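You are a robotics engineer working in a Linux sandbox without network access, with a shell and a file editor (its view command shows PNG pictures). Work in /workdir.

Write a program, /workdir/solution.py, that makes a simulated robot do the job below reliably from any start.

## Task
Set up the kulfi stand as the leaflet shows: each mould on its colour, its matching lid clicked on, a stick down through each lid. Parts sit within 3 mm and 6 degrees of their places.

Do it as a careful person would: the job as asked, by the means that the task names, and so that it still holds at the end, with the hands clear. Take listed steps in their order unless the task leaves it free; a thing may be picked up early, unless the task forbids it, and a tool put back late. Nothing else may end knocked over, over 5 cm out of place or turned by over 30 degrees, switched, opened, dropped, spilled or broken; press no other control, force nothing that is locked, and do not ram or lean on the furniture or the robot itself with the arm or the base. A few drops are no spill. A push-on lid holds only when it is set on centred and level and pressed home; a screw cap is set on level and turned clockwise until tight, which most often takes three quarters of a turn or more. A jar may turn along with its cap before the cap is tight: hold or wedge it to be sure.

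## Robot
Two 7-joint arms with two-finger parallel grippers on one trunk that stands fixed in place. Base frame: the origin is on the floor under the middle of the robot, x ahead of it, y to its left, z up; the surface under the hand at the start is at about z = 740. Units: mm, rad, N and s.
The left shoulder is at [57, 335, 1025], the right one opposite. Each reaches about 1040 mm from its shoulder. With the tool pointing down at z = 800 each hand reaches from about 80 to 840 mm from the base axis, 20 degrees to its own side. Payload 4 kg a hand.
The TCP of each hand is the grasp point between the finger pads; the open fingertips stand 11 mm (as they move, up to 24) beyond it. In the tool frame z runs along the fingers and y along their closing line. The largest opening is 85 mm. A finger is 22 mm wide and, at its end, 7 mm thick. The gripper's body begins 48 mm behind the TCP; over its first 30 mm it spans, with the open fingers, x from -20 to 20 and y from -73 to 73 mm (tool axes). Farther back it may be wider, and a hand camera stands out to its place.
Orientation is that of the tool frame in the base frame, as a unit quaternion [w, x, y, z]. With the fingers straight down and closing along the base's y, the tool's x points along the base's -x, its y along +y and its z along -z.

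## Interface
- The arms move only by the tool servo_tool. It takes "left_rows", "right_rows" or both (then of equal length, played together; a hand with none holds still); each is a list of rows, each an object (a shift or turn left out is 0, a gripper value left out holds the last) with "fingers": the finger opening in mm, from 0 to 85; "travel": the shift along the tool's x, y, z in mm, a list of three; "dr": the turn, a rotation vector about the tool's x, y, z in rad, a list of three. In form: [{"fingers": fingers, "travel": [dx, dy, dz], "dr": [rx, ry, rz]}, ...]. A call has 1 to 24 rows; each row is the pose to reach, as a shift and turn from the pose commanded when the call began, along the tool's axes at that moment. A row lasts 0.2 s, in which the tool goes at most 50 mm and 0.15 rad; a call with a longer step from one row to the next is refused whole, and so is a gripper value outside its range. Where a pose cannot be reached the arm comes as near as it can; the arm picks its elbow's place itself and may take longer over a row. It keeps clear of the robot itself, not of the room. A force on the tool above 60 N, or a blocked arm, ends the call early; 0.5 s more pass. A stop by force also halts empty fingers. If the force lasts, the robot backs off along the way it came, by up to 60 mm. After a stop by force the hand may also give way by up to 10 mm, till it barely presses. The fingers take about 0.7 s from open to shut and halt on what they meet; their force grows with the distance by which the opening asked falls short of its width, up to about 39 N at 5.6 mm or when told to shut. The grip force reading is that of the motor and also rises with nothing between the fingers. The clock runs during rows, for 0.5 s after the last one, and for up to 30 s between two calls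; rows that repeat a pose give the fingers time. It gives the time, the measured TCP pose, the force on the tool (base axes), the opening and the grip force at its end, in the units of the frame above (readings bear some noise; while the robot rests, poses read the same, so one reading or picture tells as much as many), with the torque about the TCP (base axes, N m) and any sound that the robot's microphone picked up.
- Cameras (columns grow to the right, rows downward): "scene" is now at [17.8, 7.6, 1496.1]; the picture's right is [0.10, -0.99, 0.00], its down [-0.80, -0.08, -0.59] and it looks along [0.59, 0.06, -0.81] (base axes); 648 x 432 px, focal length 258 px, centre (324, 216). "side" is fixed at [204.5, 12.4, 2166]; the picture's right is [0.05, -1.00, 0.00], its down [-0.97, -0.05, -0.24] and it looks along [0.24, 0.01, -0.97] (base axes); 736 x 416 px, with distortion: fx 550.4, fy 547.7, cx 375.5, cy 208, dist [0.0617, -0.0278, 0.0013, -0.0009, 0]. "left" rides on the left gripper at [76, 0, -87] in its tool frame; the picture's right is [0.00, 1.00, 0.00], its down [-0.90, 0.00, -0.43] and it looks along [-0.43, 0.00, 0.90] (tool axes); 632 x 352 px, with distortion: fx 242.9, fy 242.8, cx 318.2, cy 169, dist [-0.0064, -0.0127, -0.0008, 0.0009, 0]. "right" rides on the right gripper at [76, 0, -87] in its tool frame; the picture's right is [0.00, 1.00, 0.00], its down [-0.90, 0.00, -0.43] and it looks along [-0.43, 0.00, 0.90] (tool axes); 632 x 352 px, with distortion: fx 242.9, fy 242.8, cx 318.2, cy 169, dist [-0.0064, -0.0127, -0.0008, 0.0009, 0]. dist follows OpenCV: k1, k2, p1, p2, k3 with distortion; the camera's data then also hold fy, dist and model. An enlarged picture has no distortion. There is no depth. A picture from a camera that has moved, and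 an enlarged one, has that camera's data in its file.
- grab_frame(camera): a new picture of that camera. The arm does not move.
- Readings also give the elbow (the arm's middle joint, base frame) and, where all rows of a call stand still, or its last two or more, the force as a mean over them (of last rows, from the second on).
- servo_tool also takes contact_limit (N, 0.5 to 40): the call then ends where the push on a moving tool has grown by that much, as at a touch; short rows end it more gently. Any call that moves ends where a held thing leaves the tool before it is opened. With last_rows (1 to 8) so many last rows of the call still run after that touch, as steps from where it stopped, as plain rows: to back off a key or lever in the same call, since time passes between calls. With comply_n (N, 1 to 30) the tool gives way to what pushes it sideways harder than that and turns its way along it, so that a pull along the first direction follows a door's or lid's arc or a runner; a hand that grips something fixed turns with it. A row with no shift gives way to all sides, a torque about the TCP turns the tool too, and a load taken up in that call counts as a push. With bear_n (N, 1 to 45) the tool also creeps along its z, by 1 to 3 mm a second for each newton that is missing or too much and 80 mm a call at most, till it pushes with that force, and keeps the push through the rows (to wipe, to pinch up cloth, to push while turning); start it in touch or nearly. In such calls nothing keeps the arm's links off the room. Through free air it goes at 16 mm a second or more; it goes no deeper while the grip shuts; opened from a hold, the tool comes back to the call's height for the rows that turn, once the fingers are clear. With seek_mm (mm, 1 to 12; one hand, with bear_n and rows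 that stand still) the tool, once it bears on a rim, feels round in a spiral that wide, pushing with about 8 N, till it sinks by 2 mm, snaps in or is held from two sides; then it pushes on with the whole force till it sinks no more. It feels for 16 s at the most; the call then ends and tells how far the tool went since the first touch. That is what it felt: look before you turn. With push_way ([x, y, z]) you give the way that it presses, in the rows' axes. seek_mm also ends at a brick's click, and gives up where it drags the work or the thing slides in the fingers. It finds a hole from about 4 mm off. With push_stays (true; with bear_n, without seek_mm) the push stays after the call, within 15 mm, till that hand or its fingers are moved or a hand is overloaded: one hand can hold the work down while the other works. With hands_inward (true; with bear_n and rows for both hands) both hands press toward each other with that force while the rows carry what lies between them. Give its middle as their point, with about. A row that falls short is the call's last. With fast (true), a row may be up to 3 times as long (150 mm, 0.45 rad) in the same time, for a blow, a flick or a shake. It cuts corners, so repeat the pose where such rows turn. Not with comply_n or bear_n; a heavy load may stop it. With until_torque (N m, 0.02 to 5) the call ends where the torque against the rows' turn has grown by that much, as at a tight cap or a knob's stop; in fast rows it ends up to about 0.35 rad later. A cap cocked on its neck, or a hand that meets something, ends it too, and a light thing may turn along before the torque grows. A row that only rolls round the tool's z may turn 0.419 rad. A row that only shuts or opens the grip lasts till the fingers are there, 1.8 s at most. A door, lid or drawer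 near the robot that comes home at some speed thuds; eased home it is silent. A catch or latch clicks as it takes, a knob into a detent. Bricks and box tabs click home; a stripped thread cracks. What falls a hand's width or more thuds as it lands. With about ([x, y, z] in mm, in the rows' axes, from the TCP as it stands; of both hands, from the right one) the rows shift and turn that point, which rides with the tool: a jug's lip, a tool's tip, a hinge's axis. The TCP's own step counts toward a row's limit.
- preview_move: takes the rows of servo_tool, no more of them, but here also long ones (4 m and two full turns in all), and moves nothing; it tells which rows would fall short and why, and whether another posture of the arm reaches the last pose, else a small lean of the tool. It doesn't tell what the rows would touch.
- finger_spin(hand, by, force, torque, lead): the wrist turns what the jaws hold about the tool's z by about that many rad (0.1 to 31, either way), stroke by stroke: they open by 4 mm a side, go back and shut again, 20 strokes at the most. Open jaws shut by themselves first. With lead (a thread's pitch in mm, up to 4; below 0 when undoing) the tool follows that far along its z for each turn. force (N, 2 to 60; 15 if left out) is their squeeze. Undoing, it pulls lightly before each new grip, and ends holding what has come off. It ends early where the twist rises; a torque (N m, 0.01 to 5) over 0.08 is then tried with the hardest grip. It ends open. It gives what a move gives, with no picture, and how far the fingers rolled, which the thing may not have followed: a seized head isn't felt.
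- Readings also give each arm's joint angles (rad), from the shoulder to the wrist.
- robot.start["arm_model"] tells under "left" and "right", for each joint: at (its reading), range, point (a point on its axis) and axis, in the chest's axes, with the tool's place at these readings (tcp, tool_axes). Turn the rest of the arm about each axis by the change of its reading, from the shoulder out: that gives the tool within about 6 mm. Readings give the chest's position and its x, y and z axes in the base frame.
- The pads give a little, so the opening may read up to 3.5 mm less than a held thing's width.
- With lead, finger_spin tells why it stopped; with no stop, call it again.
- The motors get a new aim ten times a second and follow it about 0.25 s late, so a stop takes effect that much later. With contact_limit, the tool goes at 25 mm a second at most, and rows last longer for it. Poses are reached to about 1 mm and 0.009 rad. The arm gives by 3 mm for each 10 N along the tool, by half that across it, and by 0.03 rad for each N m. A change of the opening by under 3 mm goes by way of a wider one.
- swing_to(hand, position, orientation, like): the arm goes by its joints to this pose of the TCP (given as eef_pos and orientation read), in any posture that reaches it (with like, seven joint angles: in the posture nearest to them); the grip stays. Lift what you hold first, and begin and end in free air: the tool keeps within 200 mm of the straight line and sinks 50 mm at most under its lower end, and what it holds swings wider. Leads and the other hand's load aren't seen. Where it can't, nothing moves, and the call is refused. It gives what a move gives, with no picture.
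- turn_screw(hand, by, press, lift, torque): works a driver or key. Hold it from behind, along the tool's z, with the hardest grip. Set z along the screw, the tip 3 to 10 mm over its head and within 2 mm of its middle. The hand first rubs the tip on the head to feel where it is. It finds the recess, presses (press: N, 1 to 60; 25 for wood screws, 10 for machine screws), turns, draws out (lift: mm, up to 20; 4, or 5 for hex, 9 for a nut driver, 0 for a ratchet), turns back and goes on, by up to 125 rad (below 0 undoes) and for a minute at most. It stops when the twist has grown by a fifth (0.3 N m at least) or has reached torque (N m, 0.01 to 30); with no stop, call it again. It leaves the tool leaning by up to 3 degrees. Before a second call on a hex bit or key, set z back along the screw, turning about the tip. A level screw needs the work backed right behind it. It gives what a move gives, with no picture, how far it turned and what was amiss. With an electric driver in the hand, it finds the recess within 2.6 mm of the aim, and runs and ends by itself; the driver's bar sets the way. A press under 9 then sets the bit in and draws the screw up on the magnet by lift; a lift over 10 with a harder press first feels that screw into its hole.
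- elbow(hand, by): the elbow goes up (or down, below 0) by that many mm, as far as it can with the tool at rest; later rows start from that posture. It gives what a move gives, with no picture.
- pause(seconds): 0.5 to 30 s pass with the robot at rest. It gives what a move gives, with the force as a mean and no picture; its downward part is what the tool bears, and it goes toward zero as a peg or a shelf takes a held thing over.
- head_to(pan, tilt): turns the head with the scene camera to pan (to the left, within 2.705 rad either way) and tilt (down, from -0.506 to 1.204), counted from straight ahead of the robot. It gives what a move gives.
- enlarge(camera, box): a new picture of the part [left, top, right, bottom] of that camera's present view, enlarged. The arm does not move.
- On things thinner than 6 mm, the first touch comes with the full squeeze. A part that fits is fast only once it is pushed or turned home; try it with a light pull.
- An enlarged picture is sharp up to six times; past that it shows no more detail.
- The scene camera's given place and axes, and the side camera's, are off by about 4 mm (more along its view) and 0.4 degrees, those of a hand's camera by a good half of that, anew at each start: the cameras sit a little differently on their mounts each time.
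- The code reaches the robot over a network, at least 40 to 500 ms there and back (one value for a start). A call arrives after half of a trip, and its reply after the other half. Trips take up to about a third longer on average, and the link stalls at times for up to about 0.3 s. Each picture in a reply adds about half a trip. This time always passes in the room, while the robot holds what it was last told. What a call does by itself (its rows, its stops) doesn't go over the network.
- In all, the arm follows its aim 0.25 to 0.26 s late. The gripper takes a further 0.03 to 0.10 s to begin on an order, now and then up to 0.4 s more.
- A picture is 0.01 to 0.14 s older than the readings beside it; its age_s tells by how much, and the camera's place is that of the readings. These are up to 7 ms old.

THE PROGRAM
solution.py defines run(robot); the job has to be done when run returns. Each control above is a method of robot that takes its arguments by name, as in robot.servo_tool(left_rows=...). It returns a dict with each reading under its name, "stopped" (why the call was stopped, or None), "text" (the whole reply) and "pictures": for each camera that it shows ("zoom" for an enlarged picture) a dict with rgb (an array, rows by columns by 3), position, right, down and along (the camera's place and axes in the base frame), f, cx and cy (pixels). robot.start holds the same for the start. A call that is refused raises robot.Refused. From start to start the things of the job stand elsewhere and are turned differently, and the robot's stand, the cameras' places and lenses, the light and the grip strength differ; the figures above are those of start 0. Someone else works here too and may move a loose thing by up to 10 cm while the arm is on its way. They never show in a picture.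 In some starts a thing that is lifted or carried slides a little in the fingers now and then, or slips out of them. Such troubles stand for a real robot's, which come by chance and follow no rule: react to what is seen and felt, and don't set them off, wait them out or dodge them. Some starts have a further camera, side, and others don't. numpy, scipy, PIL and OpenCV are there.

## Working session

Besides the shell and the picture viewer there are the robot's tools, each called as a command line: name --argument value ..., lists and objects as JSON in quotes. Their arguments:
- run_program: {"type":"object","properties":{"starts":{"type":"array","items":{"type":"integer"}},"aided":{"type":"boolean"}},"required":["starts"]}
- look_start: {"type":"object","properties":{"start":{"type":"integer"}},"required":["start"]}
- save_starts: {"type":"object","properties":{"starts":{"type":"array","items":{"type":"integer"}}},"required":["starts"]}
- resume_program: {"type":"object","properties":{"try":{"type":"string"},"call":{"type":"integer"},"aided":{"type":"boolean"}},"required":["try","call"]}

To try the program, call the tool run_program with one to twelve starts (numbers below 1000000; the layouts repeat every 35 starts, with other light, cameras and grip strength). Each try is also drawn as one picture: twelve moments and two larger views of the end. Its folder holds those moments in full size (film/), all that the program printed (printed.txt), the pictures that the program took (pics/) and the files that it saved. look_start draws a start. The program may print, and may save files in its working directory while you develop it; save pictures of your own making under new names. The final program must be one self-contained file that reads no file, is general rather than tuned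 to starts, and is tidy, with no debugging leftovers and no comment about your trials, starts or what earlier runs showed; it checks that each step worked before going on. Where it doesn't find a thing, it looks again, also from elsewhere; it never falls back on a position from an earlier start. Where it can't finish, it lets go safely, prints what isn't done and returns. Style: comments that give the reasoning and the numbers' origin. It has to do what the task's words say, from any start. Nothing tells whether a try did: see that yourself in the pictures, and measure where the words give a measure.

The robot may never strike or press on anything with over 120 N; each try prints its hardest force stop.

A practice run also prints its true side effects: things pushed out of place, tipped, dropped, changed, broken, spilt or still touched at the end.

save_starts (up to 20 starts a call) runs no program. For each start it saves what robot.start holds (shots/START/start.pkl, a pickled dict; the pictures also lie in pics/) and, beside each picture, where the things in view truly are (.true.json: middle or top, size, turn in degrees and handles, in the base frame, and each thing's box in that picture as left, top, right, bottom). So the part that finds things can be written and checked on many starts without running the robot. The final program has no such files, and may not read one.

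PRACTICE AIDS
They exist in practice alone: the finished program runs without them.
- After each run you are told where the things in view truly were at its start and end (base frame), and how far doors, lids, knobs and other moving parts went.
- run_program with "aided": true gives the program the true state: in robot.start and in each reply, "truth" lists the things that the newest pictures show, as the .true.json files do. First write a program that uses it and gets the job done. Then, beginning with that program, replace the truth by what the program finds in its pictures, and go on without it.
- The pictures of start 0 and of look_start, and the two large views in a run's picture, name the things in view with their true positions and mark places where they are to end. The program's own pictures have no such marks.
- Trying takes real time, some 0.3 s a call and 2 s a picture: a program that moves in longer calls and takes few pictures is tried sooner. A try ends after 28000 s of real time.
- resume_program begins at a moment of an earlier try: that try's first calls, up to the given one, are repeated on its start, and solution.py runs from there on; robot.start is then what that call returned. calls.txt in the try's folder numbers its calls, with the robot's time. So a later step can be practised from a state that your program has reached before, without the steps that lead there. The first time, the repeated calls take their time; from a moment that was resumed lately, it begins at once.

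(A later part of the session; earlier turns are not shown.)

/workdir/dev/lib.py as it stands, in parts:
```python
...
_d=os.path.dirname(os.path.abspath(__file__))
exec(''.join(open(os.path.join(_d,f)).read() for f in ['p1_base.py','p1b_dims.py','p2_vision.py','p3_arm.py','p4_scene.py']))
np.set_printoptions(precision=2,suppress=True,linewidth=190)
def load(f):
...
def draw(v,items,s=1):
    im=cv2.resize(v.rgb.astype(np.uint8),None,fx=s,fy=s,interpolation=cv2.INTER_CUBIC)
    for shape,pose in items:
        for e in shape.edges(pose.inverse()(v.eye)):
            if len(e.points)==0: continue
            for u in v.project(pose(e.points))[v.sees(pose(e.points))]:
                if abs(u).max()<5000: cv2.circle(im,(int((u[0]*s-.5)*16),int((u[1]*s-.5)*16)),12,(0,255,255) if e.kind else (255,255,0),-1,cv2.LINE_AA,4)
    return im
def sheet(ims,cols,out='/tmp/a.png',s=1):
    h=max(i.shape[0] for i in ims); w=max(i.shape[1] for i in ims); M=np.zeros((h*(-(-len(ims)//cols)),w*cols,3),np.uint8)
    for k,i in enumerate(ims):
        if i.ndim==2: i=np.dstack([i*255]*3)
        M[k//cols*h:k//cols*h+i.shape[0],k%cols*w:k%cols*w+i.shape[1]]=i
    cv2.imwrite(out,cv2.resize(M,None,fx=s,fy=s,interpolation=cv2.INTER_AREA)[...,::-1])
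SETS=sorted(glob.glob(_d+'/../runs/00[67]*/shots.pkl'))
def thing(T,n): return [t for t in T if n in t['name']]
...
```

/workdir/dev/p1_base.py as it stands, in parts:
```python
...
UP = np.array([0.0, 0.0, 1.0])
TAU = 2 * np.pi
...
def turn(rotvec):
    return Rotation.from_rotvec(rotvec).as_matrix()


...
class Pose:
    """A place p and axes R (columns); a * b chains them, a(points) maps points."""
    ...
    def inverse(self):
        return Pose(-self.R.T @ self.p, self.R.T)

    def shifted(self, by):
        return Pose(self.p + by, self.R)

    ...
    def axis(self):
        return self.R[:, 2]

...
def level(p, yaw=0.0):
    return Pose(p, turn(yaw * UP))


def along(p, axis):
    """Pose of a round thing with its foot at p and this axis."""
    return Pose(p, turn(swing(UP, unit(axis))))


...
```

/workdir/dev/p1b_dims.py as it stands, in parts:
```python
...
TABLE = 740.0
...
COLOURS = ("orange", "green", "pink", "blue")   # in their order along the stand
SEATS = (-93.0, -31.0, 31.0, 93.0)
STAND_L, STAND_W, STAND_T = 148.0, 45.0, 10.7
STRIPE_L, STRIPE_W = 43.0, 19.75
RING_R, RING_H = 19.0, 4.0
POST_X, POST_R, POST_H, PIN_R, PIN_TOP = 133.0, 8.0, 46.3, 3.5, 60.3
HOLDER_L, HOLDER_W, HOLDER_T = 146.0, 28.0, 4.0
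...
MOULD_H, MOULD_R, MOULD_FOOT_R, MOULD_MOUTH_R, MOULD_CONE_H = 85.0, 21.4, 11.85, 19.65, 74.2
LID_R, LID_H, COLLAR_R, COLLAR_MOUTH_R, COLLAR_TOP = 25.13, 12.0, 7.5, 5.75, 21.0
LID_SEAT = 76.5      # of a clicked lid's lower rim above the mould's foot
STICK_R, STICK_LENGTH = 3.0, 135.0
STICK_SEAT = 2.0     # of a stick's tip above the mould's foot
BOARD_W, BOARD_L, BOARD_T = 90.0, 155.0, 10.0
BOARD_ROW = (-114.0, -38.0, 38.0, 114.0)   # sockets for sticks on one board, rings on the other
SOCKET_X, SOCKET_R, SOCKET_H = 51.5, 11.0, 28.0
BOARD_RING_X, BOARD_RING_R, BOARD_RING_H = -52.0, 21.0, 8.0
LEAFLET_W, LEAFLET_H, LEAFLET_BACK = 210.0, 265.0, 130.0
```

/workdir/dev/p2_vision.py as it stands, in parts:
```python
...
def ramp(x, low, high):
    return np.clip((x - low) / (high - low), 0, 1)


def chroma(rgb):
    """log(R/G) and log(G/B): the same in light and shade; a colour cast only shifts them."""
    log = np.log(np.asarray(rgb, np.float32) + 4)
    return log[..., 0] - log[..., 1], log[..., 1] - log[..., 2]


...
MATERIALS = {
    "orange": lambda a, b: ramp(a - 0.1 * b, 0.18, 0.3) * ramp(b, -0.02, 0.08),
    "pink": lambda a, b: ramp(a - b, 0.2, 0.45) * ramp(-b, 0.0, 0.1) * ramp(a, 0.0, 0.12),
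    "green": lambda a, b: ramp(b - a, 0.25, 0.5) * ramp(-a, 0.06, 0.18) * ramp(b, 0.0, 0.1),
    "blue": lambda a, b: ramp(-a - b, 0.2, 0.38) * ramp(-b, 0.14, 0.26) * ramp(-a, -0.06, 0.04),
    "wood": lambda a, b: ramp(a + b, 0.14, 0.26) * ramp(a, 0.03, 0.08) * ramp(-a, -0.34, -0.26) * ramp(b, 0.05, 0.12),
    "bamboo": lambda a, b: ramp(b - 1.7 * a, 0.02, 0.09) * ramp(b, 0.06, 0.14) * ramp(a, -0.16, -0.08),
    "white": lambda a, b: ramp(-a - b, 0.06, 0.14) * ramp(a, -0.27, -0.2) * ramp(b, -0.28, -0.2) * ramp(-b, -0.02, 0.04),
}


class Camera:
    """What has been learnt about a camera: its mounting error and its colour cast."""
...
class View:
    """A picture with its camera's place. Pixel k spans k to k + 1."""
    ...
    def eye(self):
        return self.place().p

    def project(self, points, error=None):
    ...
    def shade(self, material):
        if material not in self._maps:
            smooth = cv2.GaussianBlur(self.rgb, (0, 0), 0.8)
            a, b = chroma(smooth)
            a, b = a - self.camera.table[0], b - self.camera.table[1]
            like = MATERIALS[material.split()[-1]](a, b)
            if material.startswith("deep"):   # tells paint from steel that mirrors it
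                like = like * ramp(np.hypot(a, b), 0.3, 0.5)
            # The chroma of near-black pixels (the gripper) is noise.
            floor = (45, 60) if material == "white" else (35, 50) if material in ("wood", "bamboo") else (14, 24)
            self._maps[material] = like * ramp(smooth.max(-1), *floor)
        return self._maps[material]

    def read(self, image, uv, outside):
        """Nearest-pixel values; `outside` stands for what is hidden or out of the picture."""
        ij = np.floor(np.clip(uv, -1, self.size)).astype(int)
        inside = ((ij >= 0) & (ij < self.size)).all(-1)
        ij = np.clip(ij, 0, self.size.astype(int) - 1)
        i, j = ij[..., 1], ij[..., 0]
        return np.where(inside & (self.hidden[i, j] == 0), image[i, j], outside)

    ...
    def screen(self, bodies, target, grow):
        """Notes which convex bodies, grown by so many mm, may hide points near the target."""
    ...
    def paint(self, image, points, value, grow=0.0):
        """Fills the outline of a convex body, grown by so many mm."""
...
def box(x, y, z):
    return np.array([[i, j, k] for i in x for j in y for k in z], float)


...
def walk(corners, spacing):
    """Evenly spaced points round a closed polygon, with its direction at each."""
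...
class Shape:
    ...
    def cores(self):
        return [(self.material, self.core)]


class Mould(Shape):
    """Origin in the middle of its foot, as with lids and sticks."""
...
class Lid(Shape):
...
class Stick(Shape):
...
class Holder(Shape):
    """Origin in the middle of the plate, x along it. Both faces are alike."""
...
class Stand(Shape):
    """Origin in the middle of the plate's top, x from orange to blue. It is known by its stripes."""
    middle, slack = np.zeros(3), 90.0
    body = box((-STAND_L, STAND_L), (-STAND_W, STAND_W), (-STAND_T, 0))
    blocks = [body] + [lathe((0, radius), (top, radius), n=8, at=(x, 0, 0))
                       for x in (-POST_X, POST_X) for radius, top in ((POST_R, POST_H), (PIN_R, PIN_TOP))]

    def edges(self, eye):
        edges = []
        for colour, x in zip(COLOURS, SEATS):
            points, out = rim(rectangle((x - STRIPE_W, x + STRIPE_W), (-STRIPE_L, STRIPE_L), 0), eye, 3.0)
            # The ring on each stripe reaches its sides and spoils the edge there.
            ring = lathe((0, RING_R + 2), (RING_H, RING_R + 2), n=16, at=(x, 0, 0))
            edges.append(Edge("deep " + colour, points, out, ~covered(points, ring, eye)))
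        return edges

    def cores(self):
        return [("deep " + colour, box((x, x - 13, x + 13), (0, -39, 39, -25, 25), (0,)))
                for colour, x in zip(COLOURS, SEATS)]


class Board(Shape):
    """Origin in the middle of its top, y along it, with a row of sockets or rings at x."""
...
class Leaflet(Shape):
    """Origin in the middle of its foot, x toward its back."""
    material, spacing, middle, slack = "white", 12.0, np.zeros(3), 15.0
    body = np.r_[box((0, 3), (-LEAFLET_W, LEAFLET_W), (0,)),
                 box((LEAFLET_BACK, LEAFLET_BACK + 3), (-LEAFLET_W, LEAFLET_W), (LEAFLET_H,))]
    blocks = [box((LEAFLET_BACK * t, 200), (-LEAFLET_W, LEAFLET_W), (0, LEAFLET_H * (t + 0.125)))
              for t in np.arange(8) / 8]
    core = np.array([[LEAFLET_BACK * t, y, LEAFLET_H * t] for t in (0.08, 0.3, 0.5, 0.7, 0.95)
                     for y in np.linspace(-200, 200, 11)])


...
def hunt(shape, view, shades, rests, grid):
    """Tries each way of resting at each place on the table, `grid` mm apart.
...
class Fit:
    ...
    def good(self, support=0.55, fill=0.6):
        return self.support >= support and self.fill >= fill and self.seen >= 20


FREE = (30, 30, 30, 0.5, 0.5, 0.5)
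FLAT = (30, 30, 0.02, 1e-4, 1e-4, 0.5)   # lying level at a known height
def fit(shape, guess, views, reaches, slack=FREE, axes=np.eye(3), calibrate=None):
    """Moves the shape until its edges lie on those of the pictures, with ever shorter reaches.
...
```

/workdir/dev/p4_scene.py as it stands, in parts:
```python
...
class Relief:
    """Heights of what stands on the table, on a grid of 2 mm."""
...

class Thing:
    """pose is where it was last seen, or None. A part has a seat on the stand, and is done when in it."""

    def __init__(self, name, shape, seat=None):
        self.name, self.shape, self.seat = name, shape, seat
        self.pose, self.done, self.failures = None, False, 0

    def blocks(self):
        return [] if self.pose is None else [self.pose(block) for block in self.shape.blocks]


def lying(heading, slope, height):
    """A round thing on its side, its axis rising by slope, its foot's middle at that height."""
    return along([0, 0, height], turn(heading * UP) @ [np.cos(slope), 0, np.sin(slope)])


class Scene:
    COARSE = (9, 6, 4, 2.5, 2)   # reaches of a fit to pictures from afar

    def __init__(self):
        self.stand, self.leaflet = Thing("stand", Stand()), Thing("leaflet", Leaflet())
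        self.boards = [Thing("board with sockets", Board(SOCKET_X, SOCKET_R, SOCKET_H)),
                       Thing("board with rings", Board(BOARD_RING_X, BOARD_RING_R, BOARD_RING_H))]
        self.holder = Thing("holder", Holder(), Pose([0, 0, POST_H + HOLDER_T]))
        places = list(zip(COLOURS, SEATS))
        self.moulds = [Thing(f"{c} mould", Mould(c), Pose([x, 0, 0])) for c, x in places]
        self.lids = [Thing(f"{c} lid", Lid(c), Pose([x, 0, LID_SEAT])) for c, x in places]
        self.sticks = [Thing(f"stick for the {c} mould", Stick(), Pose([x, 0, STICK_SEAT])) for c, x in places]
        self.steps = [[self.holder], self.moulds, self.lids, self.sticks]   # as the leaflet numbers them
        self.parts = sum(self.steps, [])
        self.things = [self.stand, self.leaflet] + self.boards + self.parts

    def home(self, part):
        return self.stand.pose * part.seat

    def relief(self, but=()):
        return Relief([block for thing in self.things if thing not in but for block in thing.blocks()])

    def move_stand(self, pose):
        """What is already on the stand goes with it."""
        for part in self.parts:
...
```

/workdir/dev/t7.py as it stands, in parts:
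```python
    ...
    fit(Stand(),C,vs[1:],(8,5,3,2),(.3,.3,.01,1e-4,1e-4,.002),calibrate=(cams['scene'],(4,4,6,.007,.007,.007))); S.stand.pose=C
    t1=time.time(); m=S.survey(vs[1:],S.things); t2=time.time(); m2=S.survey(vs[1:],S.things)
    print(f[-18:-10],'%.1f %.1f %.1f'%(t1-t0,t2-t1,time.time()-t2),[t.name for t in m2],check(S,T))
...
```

```bash
cd /workdir/dev && cat > t8.py <<'E'
from lib import *
# colour order along the stand in all 20 layouts
for s in range(20):
    st=pickle.load(open(f'../shots/{s}/start.pkl','rb')); cam=Camera(); v=View(st['pictures']['scene'],cam)
    d=json.load(open(f'../shots/{s}/pics/000_scene.true.json')); T=[x for x in d.values() if isinstance(x,list) and x and isinstance(x[0],dict)][0]
    g=np.array([[x,y,740] for x in range(350,900,20) for y in range(-550,550,20)],float); u=v.project(g).astype(int)
    a,b=chroma(v.rgb[u[:,1],u[:,0]]); cam.table=np.array([np.median(a),np.median(b)])
    t=thing(T,'stand')[0]; S=level([*t['centre'][:2],750.7],np.radians(t['yaw']))
    o=''
    for x in SEATS:
        p=S(box((x-6,x,x+6),(-30,0,30),(0,))); o+=max(COLOURS,key=lambda c:v.read(v.shade(c),v.project(p),0).mean())[0]
    print(s,o,end='; ')
E
python3 t8.py; echo; cat t2.py t4.py; ls ../runs/009_start0 ../runs/009_start0/pics | head -80
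```

```text
0 ogpb; 1 ogpb; 2 ogpb; 3 ogpb; 4 ogpb; 5 ogpb; 6 ogpb; 7 ogpb; 8 ogpb; 9 ogpb; 10 ogpb; 11 ogpb; 12 ogpb; 13 ogpb; 14 ogpb; 15 ogpb; 16 ogpb; 17 ogpb; 18 ogpb; 19 ogpb; 
from lib import *
import lib
lib.STRIPE_L=float(os.environ.get('SL',43)); lib.STRIPE_W=float(os.environ.get('SW',19.75))
A=[];out={}
for f in SETS:
    T,V,cams=load(f); t=thing(T,'stand')[0]
    g=level([*t['centre'][:2],750.7],np.radians(t['yaw']))
    for c in('left','right'):
        vs=[v for v in V if v.cam==c and v.tag=='stand']
        r=fit(Stand(),g,vs,(6,4,2,1,1),(10,10,.01,1e-4,1e-4,.1),calibrate=(cams[c],(3,3,3,.006,.006,.006)))
        P,R,_=resid(Stand(),r.pose,vs); end=abs(P[:,1])>lib.STRIPE_L-.01
        print(f[-18:-10],c,r.pose.p-g.p,round(np.degrees(r.pose.yaw),2),'end %.2f side %.2f'%(np.median(R[end]),np.median(R[~end])),'pitch %.2f'%(np.polyfit(P[~end,0],R[~end]*np.sign((P[~end,0]+124)%62-31),1)[0]*62),[ (fit(Stand(),r.pose,[v],(1,1),FLAT).pose.p-r.pose.p)[:2] for v in vs])
    out[f]=({c:cams[c].error for c in cams},r.pose)
pickle.dump(out,open('/tmp/cal.pkl','wb'))
ims=[draw(v,[(Stand(),r.pose)],1.5) for v in vs[:2]]
sheet(ims,2)
from lib import *
cal=pickle.load(open('/tmp/cal.pkl','rb'))
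E={'mould':[],'lid':[],'holder':[],'stick':[]};ims=[]
for f in SETS:
    T,V,cams=load(f)
    for c in cams: cams[c].error=cal[f][0][c]
    for v in V:
        if v.tag.endswith('mould') or v.tag.endswith('lid'):
            t=thing(T,v.tag)[0]; k=v.tag.split()[-1]; sh=(Mould if k=='mould' else Lid)(v.tag.split()[0]); h=42.5 if k=='mould' else 10.5
            if t['tilt']>40: continue
            r=fit(sh,level(np.array(t['centre'])-[3,2,h]),[v],(8,5,3,1.5,.8,.6))
            e=np.r_[r.pose([0,0,h])-t['centre'],np.degrees(r.pose.tilt)-t['tilt'],r.pose.p[2]-t['foot_top_z'][0],r.support,r.fill]
            if t['tilt']==0: E[k].append(e)
            if t['tilt'] or r.support<.8 or e[3]>1.5: print(f[-18:-10],v.tag,t['tilt'],e)
        if v.tag=='holder':
            t=thing(T,'holder')[0]; r=fit(Holder(),level(np.array(t['centre'])+2,np.radians(t['yaw'])),[v],(8,5,3,1.5,.8,.6))
            E['holder'].append(np.r_[r.pose.p-t['centre'],np.degrees(r.pose.tilt),np.degrees(r.pose.yaw)-t['yaw'],r.support,r.fill])
        if v.tag=='stick':
            t=min(thing(T,'stick'),key=lambda t:np.linalg.norm(v.project(t['centre'])-v.size/2)); sh=Stick(); v.screen([lathe((750,10),(778,10),at=[*t["centre"][:2],0])],np.array([t["centre"]]),1)
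            r=fit(sh,level(np.array(t['centre'])-[2,2,67]),[v],(6,3,1.5,.8,.6),(9,9,.3,.01,.01,.1))
            E['stick'].append(np.r_[r.pose([0,0,67.5])-t['centre'],np.degrees(r.pose.tilt),0,r.support,r.fill])
            if len(ims)<12 and len(E['stick'])%2: ims+=[draw(v,[(sh,r.pose)]),v.shade('bamboo')]
for k in E: print(k,len(E[k]),np.mean(E[k],0),np.std(E[k],0),np.min(E[k],0)[-2:])
sheet(ims,4,s=.75)
../runs/009_start0:
calls.txt
film
film.png
pics
printed.txt
shots.pkl
solution.py

../runs/009_start0/pics:
000_left.json
000_left.png
000_right.json
000_right.png
000_scene.json
000_scene.png
000_side.json
000_side.png
005_scene.json
005_scene.png
010_zoom.json
010_zoom.png
015_zoom.json
015_zoom.png
020_zoom.json
020_zoom.png
029_zoom.json
029_zoom.png
034_zoom.json
034_zoom.png
039_zoom.json
039_zoom.png
044_zoom.json
044_zoom.png
050_left.json
050_left.png
059_left.json
059_left.png
069_left.json
069_left.png
070_zoom.json
070_zoom.png
076_left.json
076_left.png
078_left.json
078_left.png
082_left.json
082_left.png
091_zoom.json
091_zoom.png
108_zoom.json
108_zoom.png
118_zoom.json
118_zoom.png
123_zoom.json
123_zoom.png
139_zoom.json
139_zoom.png
149_zoom.json
149_zoom.png
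153_zoom.json
153_zoom.png
169_zoom.json
169_zoom.png
179_zoom.json
179_zoom.png
184_zoom.json
184_zoom.png
199_zoom.json
199_zoom.png
209_zoom.json
209_zoom.png
219_zoom.json
219_zoom.png
223_zoom.json
223_zoom.png
228_zoom.json
228_zoom.png
243_zoom.json
243_zoom.png
```

```bash
cd /workdir/dev && python3 - <<'E'
s=open('p4_scene.py').read()
i=s.index('class Thing:')
s=s[:i]+'''class Thing:
    """pose is where it was last seen, or None. A part has a seat on the stand, and is done when in it."""

    def __init__(self, name, shape, seat=None, base=None):
        self.name, self.shape, self.seat = name, shape, seat
        self.base = base      # the part that has to be in place before it
        self.socket = None    # y of the socket that a stick is taken to stand in
        self.pose, self.done, self.failures = None, False, 0

    def blocks(self):
        return [] if self.pose is None else [self.pose(block) for block in self.shape.blocks]

    @property
    def middle(self):
        return self.pose(self.shape.middle)


def lying(heading, slope, height):
    """A round thing on its side, its axis rising by slope, its foot's middle at that height."""
    return along([0, 0, height], turn(heading * UP) @ [np.cos(slope), 0, np.sin(slope)])


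def tipped(pose, about, rotvec):
    """The pose, turned about a point of its own."""
    R = turn(rotvec) @ pose.R
    return Pose(pose(about) - R @ about, R)


class Scene:
    # Reaches of a fit (mm): they start at the likely error of the guess and end near a pixel's size.
    FROM_AFAR, FROM_NEAR, FINE = (9, 6, 4, 2.5, 2), (8, 5, 3, 1.5, 0.8, 0.6), (3, 1.5, 0.8, 0.6)

    def __init__(self):
        self.stand, self.leaflet = Thing("stand", Stand()), Thing("leaflet", Leaflet())
        self.boards = [Thing("board with sockets", Board(SOCKET_X, SOCKET_R, SOCKET_H)),
                       Thing("board with rings", Board(BOARD_RING_X, BOARD_RING_R, BOARD_RING_H))]
        self.holder = Thing("holder", Holder(), Pose([0, 0, POST_H + HOLDER_T]))
        self.moulds, self.lids, self.sticks = [], [], []
        for colour, x, socket in zip(COLOURS, SEATS, BOARD_ROW):
            self.moulds.append(Thing(f"{colour} mould", Mould(colour), Pose([x, 0, 0]), self.holder))
            self.lids.append(Thing(f"{colour} lid", Lid(colour), Pose([x, 0, LID_SEAT]), self.moulds[-1]))
            self.sticks.append(Thing(f"stick for the {colour} mould", Stick(), Pose([x, 0, STICK_SEAT]), self.lids[-1]))
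            self.sticks[-1].socket = socket
        self.steps = [[self.holder], self.moulds, self.lids, self.sticks]   # as the leaflet numbers them
        self.parts = sum(self.steps, [])
        self.things = [self.stand, self.leaflet] + self.boards + self.parts

    def home(self, part):
        return self.stand.pose * part.seat

    def relief(self, but=()):
        return Relief([block for thing in self.things if thing not in but for block in thing.blocks()])

    def ground(self, point, margin=0.0):
        """Height of the table or board under a point, or within the margin of it."""
        on_board = any((abs(board.pose.inverse()(point)[:2]) < [BOARD_W + margin, BOARD_L + margin]).all()
                       for board in self.boards if board.pose)
        return TABLE + BOARD_T * on_board

    def move_stand(self, pose):
        """What is already on the stand goes with it."""
        for part in self.parts:
            if part.done:
                part.pose = pose * self.stand.pose.inverse() * part.pose
        self.stand.pose = pose

    def measure(self, thing, guess, views, reaches, slack=FREE, axes=np.eye(3), calibrate=None):
        """Fits a thing to the pictures, leaving out what other things hide. Flat bases hide nothing."""
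        blocks = [block for other in self.things if other is not thing
                  for block in other.blocks()[other is self.stand or other in self.boards:]]
        for view in views:
            view.screen(blocks, guess(thing.shape.body), 1.0)
        result = fit(thing.shape, guess, views, reaches, slack, axes, calibrate)
        for view in views:
            view.screens = []
        return result

    def ways_to_rest(self, thing):
        """The ways in which a thing may rest, and the grid (mm) to try them on."""
        half_way = TABLE + BOARD_T / 2   # between the table and the boards
        headings = np.arange(0, TAU, TAU / 48)
        if thing is self.stand:
            return [level([0, 0, TABLE + STAND_T], yaw) for yaw in headings], 8
        if thing is self.leaflet:
            return [level([0, 0, TABLE], yaw) for yaw in np.arange(-0.4, 0.41, 0.08)], 12
        if thing in self.boards:
            # Sockets and rings are on the sides that face each other: x points to the robot's right.
            return [level([0, 0, TABLE + BOARD_T], -yaw) for yaw in headings[4:21]], 14
        if thing is self.holder:
            return [level([0, 0, half_way + HOLDER_T], yaw) for yaw in headings[:24]], 6
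        if thing in self.moulds:
            return [level([0, 0, half_way])] + [lying(h, MOULD_SLOPE, half_way + MOULD_FOOT_R) for h in headings[::2]], 5
        if thing in self.lids:
            return [level([0, 0, half_way])], 4
        return [lying(h, 0, half_way + STICK_R) for h in np.arange(0, np.pi, np.pi / 60)], 3

    def grounded(self, thing, pose):
        """One camera tells heights badly, so a thing is put down on what lies under it."""
        middle = pose(thing.shape.middle)
        if thing in self.lids:   # across a board's edge it leans
            return level([*middle[:2], (self.ground(middle) + self.ground(middle, LID_R)) / 2])
        if thing is self.holder:
            return level([*middle[:2], self.ground(middle) + HOLDER_T], pose.yaw)
        if pose.tilt < np.pi / 4:
            return level([*middle[:2], self.ground(middle)])
        slope, radius = (MOULD_SLOPE, MOULD_FOOT_R) if thing in self.moulds else (0, STICK_R)
        rest = lying(np.arctan2(pose.axis[1], pose.axis[0]), slope, self.ground(middle) + radius)
        return rest.shifted((middle - rest(thing.shape.middle)) * [1, 1, 0])

    def find_near(self, thing, guess, views):
        """Fits a thing that rests about as guessed."""
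        if thing not in self.parts:
            return self.measure(thing, guess, views, self.FROM_AFAR, FLAT)
        rough = self.measure(thing, guess, views, self.FROM_AFAR[:3], (30, 30, 3, 0.03, 0.03, 0.5))
        lean = 0.15 if thing in self.lids else 0.02
        return self.measure(thing, self.grounded(thing, rough.pose), views, self.FROM_AFAR[1:],
                            (30, 30, 0.7, lean, lean, 0.5))

    def locate(self, thing, views, known):
        """Looks for a thing where it was, and then all over the table. Gives its pose, or None.

        known: the things that have been found in these pictures already."""
        shape = thing.shape

        def taken(pose):
            return any(type(other.shape) is type(shape) and other.shape.material == shape.material
                       and np.linalg.norm(other.middle - pose(shape.middle)) < 12 for other in known)

        def best_of(guesses):
            fits = [self.find_near(thing, guess, views) for guess in guesses]
            fits = [f for f in fits if f.good() and not taken(f.pose)]
            # An upright mould has nearly the outline of one that lies pointing away, and is likelier.
            return max(fits, key=lambda f: f.support + f.fill - 0.05 * f.pose.tilt).pose if fits else None

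        if thing.socket is not None and self.boards[0].pose:
            # From afar the sticks hide one another; the close look before the grip decides.
            return level(self.boards[0].pose([SOCKET_X, thing.socket, 0]))
        found = best_of([thing.pose]) if thing.pose else None
        if found:
            return found
        spots = []
        for view in views:
            shades = {material: view.shade(material).copy() for material, _ in shape.cores()}
            for material, shade in shades.items():
                for block in self.showing(material, known):
                    view.paint(shade, block, 0.3, 3.0)
            spots += hunt(shape, view, shades, *self.ways_to_rest(thing))
        guesses = []
        for _, spot in sorted(spots, key=lambda item: -item[0]):
            if len(guesses) < 5 and all(abs(spot(shape.body) - other(shape.body)).max() > 25 for other in guesses):
                guesses.append(spot)
        if thing in self.moulds and guesses:
            guesses += [spot for _, spot in sorted(spots, key=lambda item: -item[0]) if spot.tilt == 0][:1]
        return best_of(guesses)

    def showing(self, material, known):
        """Blocks of those known things that could be taken for this material."""
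        for other in known:
            if other is self.stand and material in COLOURS:
                x = SEATS[COLOURS.index(material)]
                yield other.pose(box((x - STRIPE_W, x + STRIPE_W), (-STRIPE_L, STRIPE_L), (0, RING_H)))
            elif other is self.leaflet or (other is self.stand and material == "white"):
                yield other.pose(other.shape.body)
            elif other.shape.material == material:
                yield other.pose(other.shape.body)

    def survey(self, views, things):
        """Brings these things' poses up to date. Gives those that the pictures don't show."""
        known, missing = [thing for thing in self.things if thing.pose and thing not in things], []
        for thing in things:
            pose = self.locate(thing, views, known)
            if not pose:
                missing.append(thing)
                continue
            known.append(thing)
            if thing is not self.stand or not thing.pose:
                thing.pose = pose
            elif abs(pose(thing.shape.body) - thing.pose(thing.shape.body)).max() > 8:
                self.move_stand(pose)   # short of that, the hand cameras know better
            if thing is self.boards[1] and self.boards[0].pose and self.boards[0].pose.p[1] < pose.p[1]:
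                self.boards[0].pose, thing.pose = pose, self.boards[0].pose
        return missing
'''
open('p4_scene.py','w').write(s)
s=open('p1b_dims.py').read()
s=s.replace("LID_R, LID_H,","MOULD_SLOPE = np.arctan((MOULD_R - MOULD_FOOT_R) / MOULD_CONE_H)\nLID_R, LID_H,").replace("-52.0, 21.0, 8.0","-50.5, 21.0, 8.0")
open('p1b_dims.py','w').write(s)
s=open('p2_vision.py').read()
s=s.replace('''It is known by its stripes."""
    middle, slack = np.zeros(3), 90.0''','''It is known by its stripes."""
    material, middle, slack = "stripes", np.zeros(3), 90.0''')
open('p2_vision.py','w').write(s)
s=open('t7.py').read()
s=s.replace("S.survey(vs[1:],S.things)","S.survey(vs,S.things)")
open('t7.py','w').write(s)
E
ls /tmp/cal.pkl || python3 t2.py >/dev/null; python3 t7.py
```

```text
/tmp/cal.pkl
6_start1 2.4 6.8 1.2 [] ['pink lid:[-7.  3.  5.] t1/0']
_start10 2.1 6.9 1.2 [] ['board with rings:[   9. -561.   -9.] t0/0']
_start13 1.9 7.7 1.5 ['leaflet'] ['leaflet:MISSING']
_start17 2.1 7.7 1.2 [] []
7_start4 2.1 7.6 1.6 ['leaflet'] ['leaflet:MISSING', 'stick for the blue mould:[-0.  4.  0.] t0/0']
7_start5 2.1 5.9 1.0 [] ['green lid:[ 4.  0. -5.] t1/0']
7_start9 1.6 6.6 1.3 ['leaflet'] ['leaflet:MISSING', 'orange lid:[ 0.  1. -5.] t15/23', 'green lid:[-0. -1. -4.] t13/22']
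```

```bash
cd /workdir/dev && ls -la && cat > t9.py <<'E'
from lib import *
ims=[]
for f in SETS:
    T,V,cams=load(f); vs=[v for v in V if v.tag=='survey']
    S=Scene(); S.survey(vs[1:],[S.stand]); C=pickle.load(open('/tmp/cal.pkl','rb'))[f][1]
    fit(Stand(),C,vs[1:],(8,5,3,2),(.3,.3,.01,1e-4,1e-4,.002),calibrate=(cams['scene'],(4,4,6,.007,.007,.007))); S.stand.pose=C
    sp=sorted(hunt(S.leaflet.shape,vs[0],{'white':vs[0].shade('white')},*S.ways_to_rest(S.leaflet)),key=lambda a:-a[0])
    for sc,p in sp[:2]:
        r=S.find_near(S.leaflet,p,vs); r0=S.find_near(S.leaflet,p,vs[:1])
        print(f[-18:-10],'%.2f'%sc,p.p,round(p.yaw,2),'->',r.pose.p,round(r.pose.yaw,2),'%.2f %.2f'%(r.support,r.fill),'|',r0.pose.p,'%.2f %.2f'%(r0.support,r0.fill))
    im=draw(vs[0],[(S.leaflet.shape,S.find_near(S.leaflet,sp[0][1],vs).pose)] if sp else [])
    ims+=[im[40:260,150:500],vs[0].shade('white')[40:260,150:500]]
sheet(ims,4)
E
python3 t9.py
```

```text
total 144
drwxr-xr-x 2 agent agent  4096 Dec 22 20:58 .
drwxr-xr-x 7 agent agent  4096 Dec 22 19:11 ..
-rw-r--r-- 1 agent agent  2751 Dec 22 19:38 col.py
-rw-r--r-- 1 agent agent  1618 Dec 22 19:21 fit1.py
-rw-r--r-- 1 agent agent  1518 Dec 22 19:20 g.py
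-rw-r--r-- 1 agent agent  2223 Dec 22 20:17 lib.py
-rw-r--r-- 1 agent agent  2568 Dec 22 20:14 p1_base.py
-rw-r--r-- 1 agent agent  1489 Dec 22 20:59 p1b_dims.py
-rw-r--r-- 1 agent agent 23500 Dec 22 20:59 p2_vision.py
-rw-r--r-- 1 agent agent 11018 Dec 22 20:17 p3_arm.py
-rw-r--r-- 1 agent agent 11263 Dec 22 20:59 p4_scene.py
-rw-r--r-- 1 agent agent   660 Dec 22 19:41 t1.py
-rw-r--r-- 1 agent agent   969 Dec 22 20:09 t2.py
-rw-r--r-- 1 agent agent  2531 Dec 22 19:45 t3.py
-rw-r--r-- 1 agent agent  1717 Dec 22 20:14 t4.py
-rw-r--r-- 1 agent agent  1325 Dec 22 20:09 t5.py
-rw-r--r-- 1 agent agent  1479 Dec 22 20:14 t6.py
-rw-r--r-- 1 agent agent  1609 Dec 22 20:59 t7.py
-rw-r--r-- 1 agent agent   801 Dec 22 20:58 t8.py
-rw-r--r-- 1 agent agent  2516 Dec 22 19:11 x0.py
-rw-r--r-- 1 agent agent  3063 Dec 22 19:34 x_collect.py
-rw-r--r-- 1 agent agent   891 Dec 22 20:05 x_fine.py
-rw-r--r-- 1 agent agent  8690 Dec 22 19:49 x_phys.py
-rw-r--r-- 1 agent agent   990 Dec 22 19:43 x_side.py
6_start1 0.52 [914. -12. 740.] 0.0 -> [911.16 -13.36 740.  ] 0.05 0.46 0.82 | [910.92 -12.86 740.  ] 0.61 0.81
6_start1 0.52 [914.  60. 740.] 0.0 -> [909.17  55.81 740.  ] 0.04 0.43 0.79 | [907.83  59.38 740.  ] 0.57 0.77
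_start10 0.50 [782. 156. 740.] 0.0 -> [779.07 148.83 740.  ] -0.0 0.69 0.84 | [782.65 148.65 740.  ] 0.61 0.90
_start10 0.43 [782. 144. 740.] 0.08 -> [776.85 146.63 740.  ] 0.05 0.73 0.82 | [777.52 145.88 740.  ] 0.66 0.89
_start13 0.32 [830.  96. 740.] 0.0 -> [821.06 101.54 740.  ] -0.02 0.86 0.56 | [834.41  99.99 740.  ] 0.71 0.72
_start13 0.31 [962.  72. 740.] 0.0 -> [953.49  77.84 740.  ] -0.02 0.44 0.69 | [964.24  70.68 740.  ] 0.50 0.77
_start17 0.43 [962. -24. 740.] 0.0 -> [959.27 -17.85 740.  ] -0.02 0.58 0.73 | [960.43 -17.99 740.  ] 0.70 0.78
_start17 0.41 [962. -24. 740.] -0.08 -> [958.96 -28.8  740.  ] -0.02 0.46 0.73 | [960.42 -30.12 740.  ] 0.59 0.80
7_start4 0.34 [914. -36. 740.] 0.0 -> [913.08 -34.75 740.  ] 0.01 0.44 0.60 | [911.83 -29.   740.  ] 0.51 0.65
7_start4 0.33 [914.  36. 740.] 0.0 -> [910.87  40.26 740.  ] 0.03 0.43 0.59 | [911.98  39.81 740.  ] 0.51 0.70
7_start5 0.60 [878.  60. 740.] 0.0 -> [869.42  54.55 740.  ] 0.02 0.91 0.91 | [877.22  59.04 740.  ] 0.81 0.93
7_start5 0.50 [866.  48. 740.] 0.08 -> [869.42  54.55 740.  ] 0.02 0.91 0.91 | [871.68  54.56 740.  ] 0.76 0.91
7_start9 0.39 [902. -84. 740.] 0.0 -> [894.46 -79.39 740.  ] 0.02 0.38 0.59 | [904.23 -75.49 740.  ] 0.47 0.66
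7_start9 0.36 [902.  12. 740.] 0.0 -> [903.76  12.22 740.  ] -0.04 0.27 0.60 | [910.18   1.15 740.  ] 0.44 0.59
```

View /tmp/a.png

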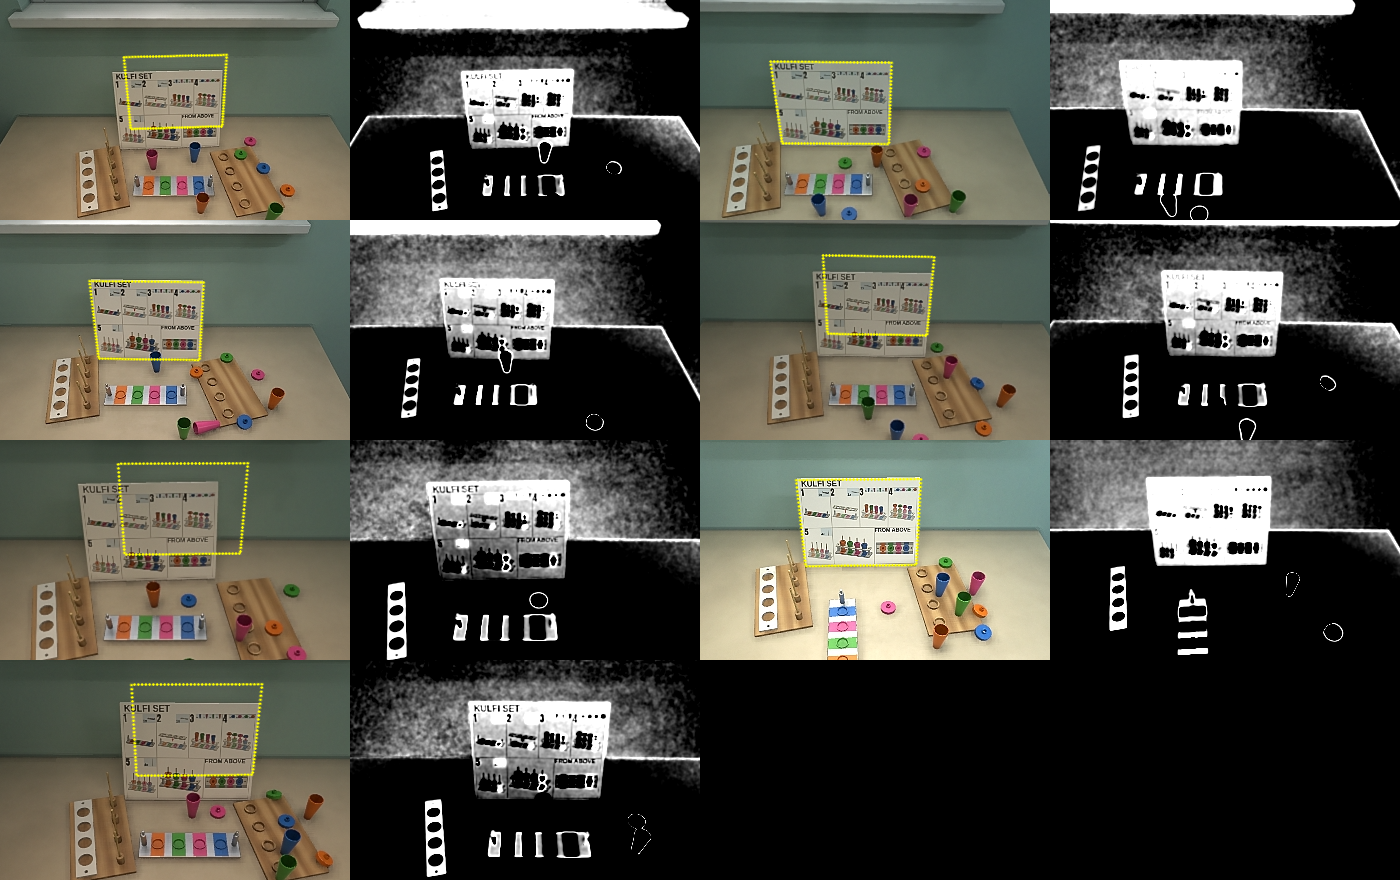

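```bash
cd /workdir/dev && python3 - <<'E'
s=open('p2_vision.py').read()
s=s.replace('''ramp(b, -0.28, -0.2) * ramp(-b, -0.02, 0.04),
}
''','''ramp(b, -0.28, -0.2) * ramp(-b, -0.02, 0.04),
}
MATERIALS["paper"] = lambda a, b: MATERIALS["white"](a, b) * ramp(a, -0.2, -0.14)   # unlike the greenish wall
''')
s=s.replace('''floor = (45, 60) if material == "white" else (35, 50) if material in ("wood", "bamboo") else (14, 24)''','''floor = {"white": (45, 60), "paper": (35, 50), "wood": (35, 50), "bamboo": (35, 50)}.get(material, (14, 24))''')
s=s.replace('''material, spacing, middle, slack = "white", 12.0, np.zeros(3), 15.0''','''material, spacing, middle, slack = "paper", 12.0, np.zeros(3), 15.0''')
s=s.replace('''    core = np.array([[LEAFLET_BACK * t, y, LEAFLET_H * t] for t in (0.08, 0.3, 0.5, 0.7, 0.95)
                     for y in np.linspace(-200, 200, 11)])''','''    # Only its margins are free of print.
    core = np.array([[LEAFLET_BACK * t, y, LEAFLET_H * t]
                     for y, t in walk(np.array([[-202, 0.04], [202, 0.04], [202, 0.96], [-202, 0.96]]) * [1, LEAFLET_H],
                                      25)[0] / [1, LEAFLET_H]])''')
open('p2_vision.py','w').write(s)
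s=open('p4_scene.py').read()
s=s.replace("np.arange(-0.4, 0.41, 0.08)], 12","np.arange(-0.4, 0.41, 0.05)], 8")
s=s.replace('''            elif other is self.leaflet or (other is self.stand and material == "white"):''','''            elif other is self.leaflet or (other is self.stand and material in ("white", "paper")):''')
open('p4_scene.py','w').write(s)
s=open('t9.py').read()
s=s.replace("'white'","'paper'")
open('t9.py','w').write(s)
E
python3 t9.py; python3 t7.py
```

```text
6_start1 0.81 [790.  16. 740.] 0.05 -> [781.05  16.73 740.  ] 0.04 0.89 0.68 | [794.07  19.19 740.  ] 0.75 0.88
6_start1 0.69 [790.  24. 740.] -0.0 -> [786.95  20.57 740.  ] 0.01 0.69 0.75 | [792.82  20.12 740.  ] 0.73 0.88
_start10 0.73 [774. 144. 740.] 0.05 -> [768.03 149.49 740.  ] -0.0 0.91 0.81 | [777.38 145.88 740.  ] 0.66 0.93
_start10 0.71 [774. 152. 740.] -0.0 -> [768.03 149.49 740.  ] -0.0 0.91 0.81 | [768.6  149.89 740.  ] 0.96 0.90
_start13 0.63 [830.  96. 740.] -0.0 -> [821.06 101.54 740.  ] -0.02 0.86 0.54 | [834.41  99.99 740.  ] 0.71 0.75
_start13 0.63 [830. 104. 740.] -0.05 -> [821.06 101.54 740.  ] -0.02 0.86 0.54 | [829.03 106.99 740.  ] 0.69 0.78
_start17 0.66 [838.   8. 740.] -0.05 -> [831.22  10.16 740.  ] -0.05 0.62 0.67 | [839.36   3.77 740.  ] 0.65 0.84
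_start17 0.62 [830.   0. 740.] -0.0 -> [825.32   5.8  740.  ] -0.02 0.96 0.65 | [826.61   4.73 740.  ] 0.84 0.82
7_start4 0.51 [814.  56. 740.] 0.05 -> [815.93  63.04 740.  ] 0.04 0.32 0.53 | [815.57  63.41 740.  ] 0.46 0.69
7_start4 0.49 [806.  88. 740.] -0.05 -> [797.02  77.15 740.  ] -0.01 0.55 0.45 | [797.34  76.28 740.  ] 0.60 0.61
7_start5 0.86 [878.  56. 740.] -0.0 -> [869.42  54.55 740.  ] 0.02 0.91 0.98 | [877.22  59.04 740.  ] 0.81 1.00
7_start5 0.78 [878.  48. 740.] 0.05 -> [869.42  54.55 740.  ] 0.02 0.91 0.98 | [877.52  51.25 740.  ] 0.80 1.00
7_start9 0.51 [806. -64. 740.] -0.0 -> [800.67 -55.3  740.  ] -0.02 0.45 0.55 | [800.68 -56.22 740.  ] 0.49 0.71
7_start9 0.51 [790. -48. 740.] -0.05 -> [780.61 -53.3  740.  ] 0.01 0.62 0.46 | [782.24 -48.66 740.  ] 0.76 0.68
6_start1 2.6 8.4 1.3 [] ['pink lid:[-7.  3.  5.] t1/0']
_start10 2.3 8.4 1.3 [] ['board with rings:[   9. -561.   -9.] t0/0']
_start13 2.1 9.4 2.2 [] []
_start17 2.4 8.4 1.3 [] []
7_start4 2.4 9.8 2.6 ['leaflet'] ['leaflet:MISSING', 'stick for the blue mould:[-0.  4.  0.] t0/0']
7_start5 2.5 8.6 1.4 [] ['green lid:[ 4.  0. -5.] t1/0']
7_start9 2.2 10.2 2.7 ['leaflet'] ['leaflet:MISSING', 'orange lid:[ 0.  1. -5.] t15/23', 'green lid:[-0. -1. -4.] t13/22']
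```

```bash
cd /workdir/dev && python3 - <<'E'
s=open('p2_vision.py').read()
s=s.replace('''    # Only its margins are free of print.
    core = np.array([[LEAFLET_BACK * t, y, LEAFLET_H * t]
                     for y, t in walk(np.array([[-202, 0.04], [202, 0.04], [202, 0.96], [-202, 0.96]]) * [1, LEAFLET_H],
                                      25)[0] / [1, LEAFLET_H]])''','''    core = np.array([[LEAFLET_BACK * t, y, LEAFLET_H * t] for t in np.linspace(0.04, 0.96, 7)
                     for y in np.linspace(-200, 200, 11)])''')
s=s.replace('''            self._maps[material] = like * ramp(smooth.max(-1), *floor)
''','''            like = like * ramp(smooth.max(-1), *floor)
            if material == "paper":   # closes the holes that print leaves, up to 70 mm at a metre
                size = 2 * int(0.035 * self.f[0]) + 1
                like = cv2.morphologyEx(cv2.medianBlur(like.astype(np.float32), 5), cv2.MORPH_CLOSE, np.ones((size, size)))
            self._maps[material] = like
''')
open('p2_vision.py','w').write(s)
s=open('p4_scene.py').read()
s=s.replace("np.arange(-0.4, 0.41, 0.05)], 8","np.arange(-0.36, 0.37, 0.06)], 10")
s=s.replace('''            return self.measure(thing, guess, views, self.FROM_AFAR, FLAT)''','''            return self.measure(thing, guess, views, (15, 12) + self.FROM_AFAR, FLAT)''')
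open('p4_scene.py','w').write(s)
E
python3 t9.py; python3 t7.py
```

```text
6_start1 0.83 [790.  20. 740.] 0.0 -> [781.03  16.75 740.  ] 0.04 0.93 0.86 | [790.48  21.06 740.  ] 0.71 0.93
6_start1 0.77 [790.  10. 740.] 0.06 -> [781.03  16.75 740.  ] 0.04 0.93 0.86 | [783.02  16.11 740.  ] 0.73 0.92
_start10 0.87 [780. 150. 740.] 0.0 -> [768.05 149.48 740.  ] -0.0 0.92 0.90 | [777.56 145.85 740.  ] 0.66 0.96
_start10 0.75 [780. 140. 740.] 0.06 -> [768.05 149.48 740.  ] -0.0 0.92 0.90 | [777.55 145.82 740.  ] 0.66 0.96
_start13 0.75 [830. 100. 740.] 0.0 -> [821.08 101.54 740.  ] -0.02 0.90 0.73 | [834.2  100.05 740.  ] 0.73 0.85
_start13 0.67 [830. 110. 740.] -0.06 -> [821.08 101.54 740.  ] -0.02 0.90 0.73 | [823.59 101.52 740.  ] 0.72 0.84
_start17 0.73 [840.  10. 740.] -0.06 -> [825.32   5.8  740.  ] -0.02 0.96 0.77 | [826.56   4.85 740.  ] 0.86 0.87
_start17 0.69 [830.   0. 740.] 0.0 -> [825.32   5.8  740.  ] -0.02 0.96 0.77 | [826.61   4.73 740.  ] 0.84 0.87
7_start4 0.54 [800.  70. 740.] 0.0 -> [779.89  68.18 740.  ] 0.03 0.89 0.58 | [794.56  66.23 740.  ] 0.71 0.69
7_start4 0.53 [800.  60. 740.] 0.06 -> [779.89  68.17 740.  ] 0.03 0.89 0.58 | [794.56  66.22 740.  ] 0.71 0.69
7_start5 0.84 [880.  50. 740.] 0.06 -> [869.42  54.55 740.  ] 0.02 0.91 0.99 | [871.77  54.58 740.  ] 0.73 1.00
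7_start5 0.81 [880.  60. 740.] 0.0 -> [869.42  54.55 740.  ] 0.02 0.91 0.99 | [871.74  54.61 740.  ] 0.74 1.00
7_start9 0.63 [790. -50. 740.] 0.0 -> [769.03 -49.64 740.  ] -0.0 0.92 0.62 | [782.21 -48.69 740.  ] 0.76 0.75
7_start9 0.59 [790. -40. 740.] -0.06 -> [769.03 -49.64 740.  ] -0.0 0.92 0.62 | [782.21 -48.66 740.  ] 0.76 0.75
6_start1 3.3 9.1 1.6 [] ['pink lid:[-7.  3.  5.] t1/0']
_start10 2.5 9.0 1.6 [] ['board with rings:[   9. -561.   -9.] t0/0']
_start13 2.4 9.3 1.6 [] []
_start17 2.9 8.6 1.4 [] []
7_start4 2.7 10.0 2.5 ['leaflet'] ['leaflet:MISSING', 'stick for the blue mould:[-0.  4.  0.] t0/0']
7_start5 2.9 8.4 1.4 [] ['green lid:[ 4.  0. -5.] t1/0']
7_start9 2.4 7.7 1.5 [] ['orange lid:[ 0.  1. -5.] t15/23', 'green lid:[-0. -1. -4.] t13/22']
```

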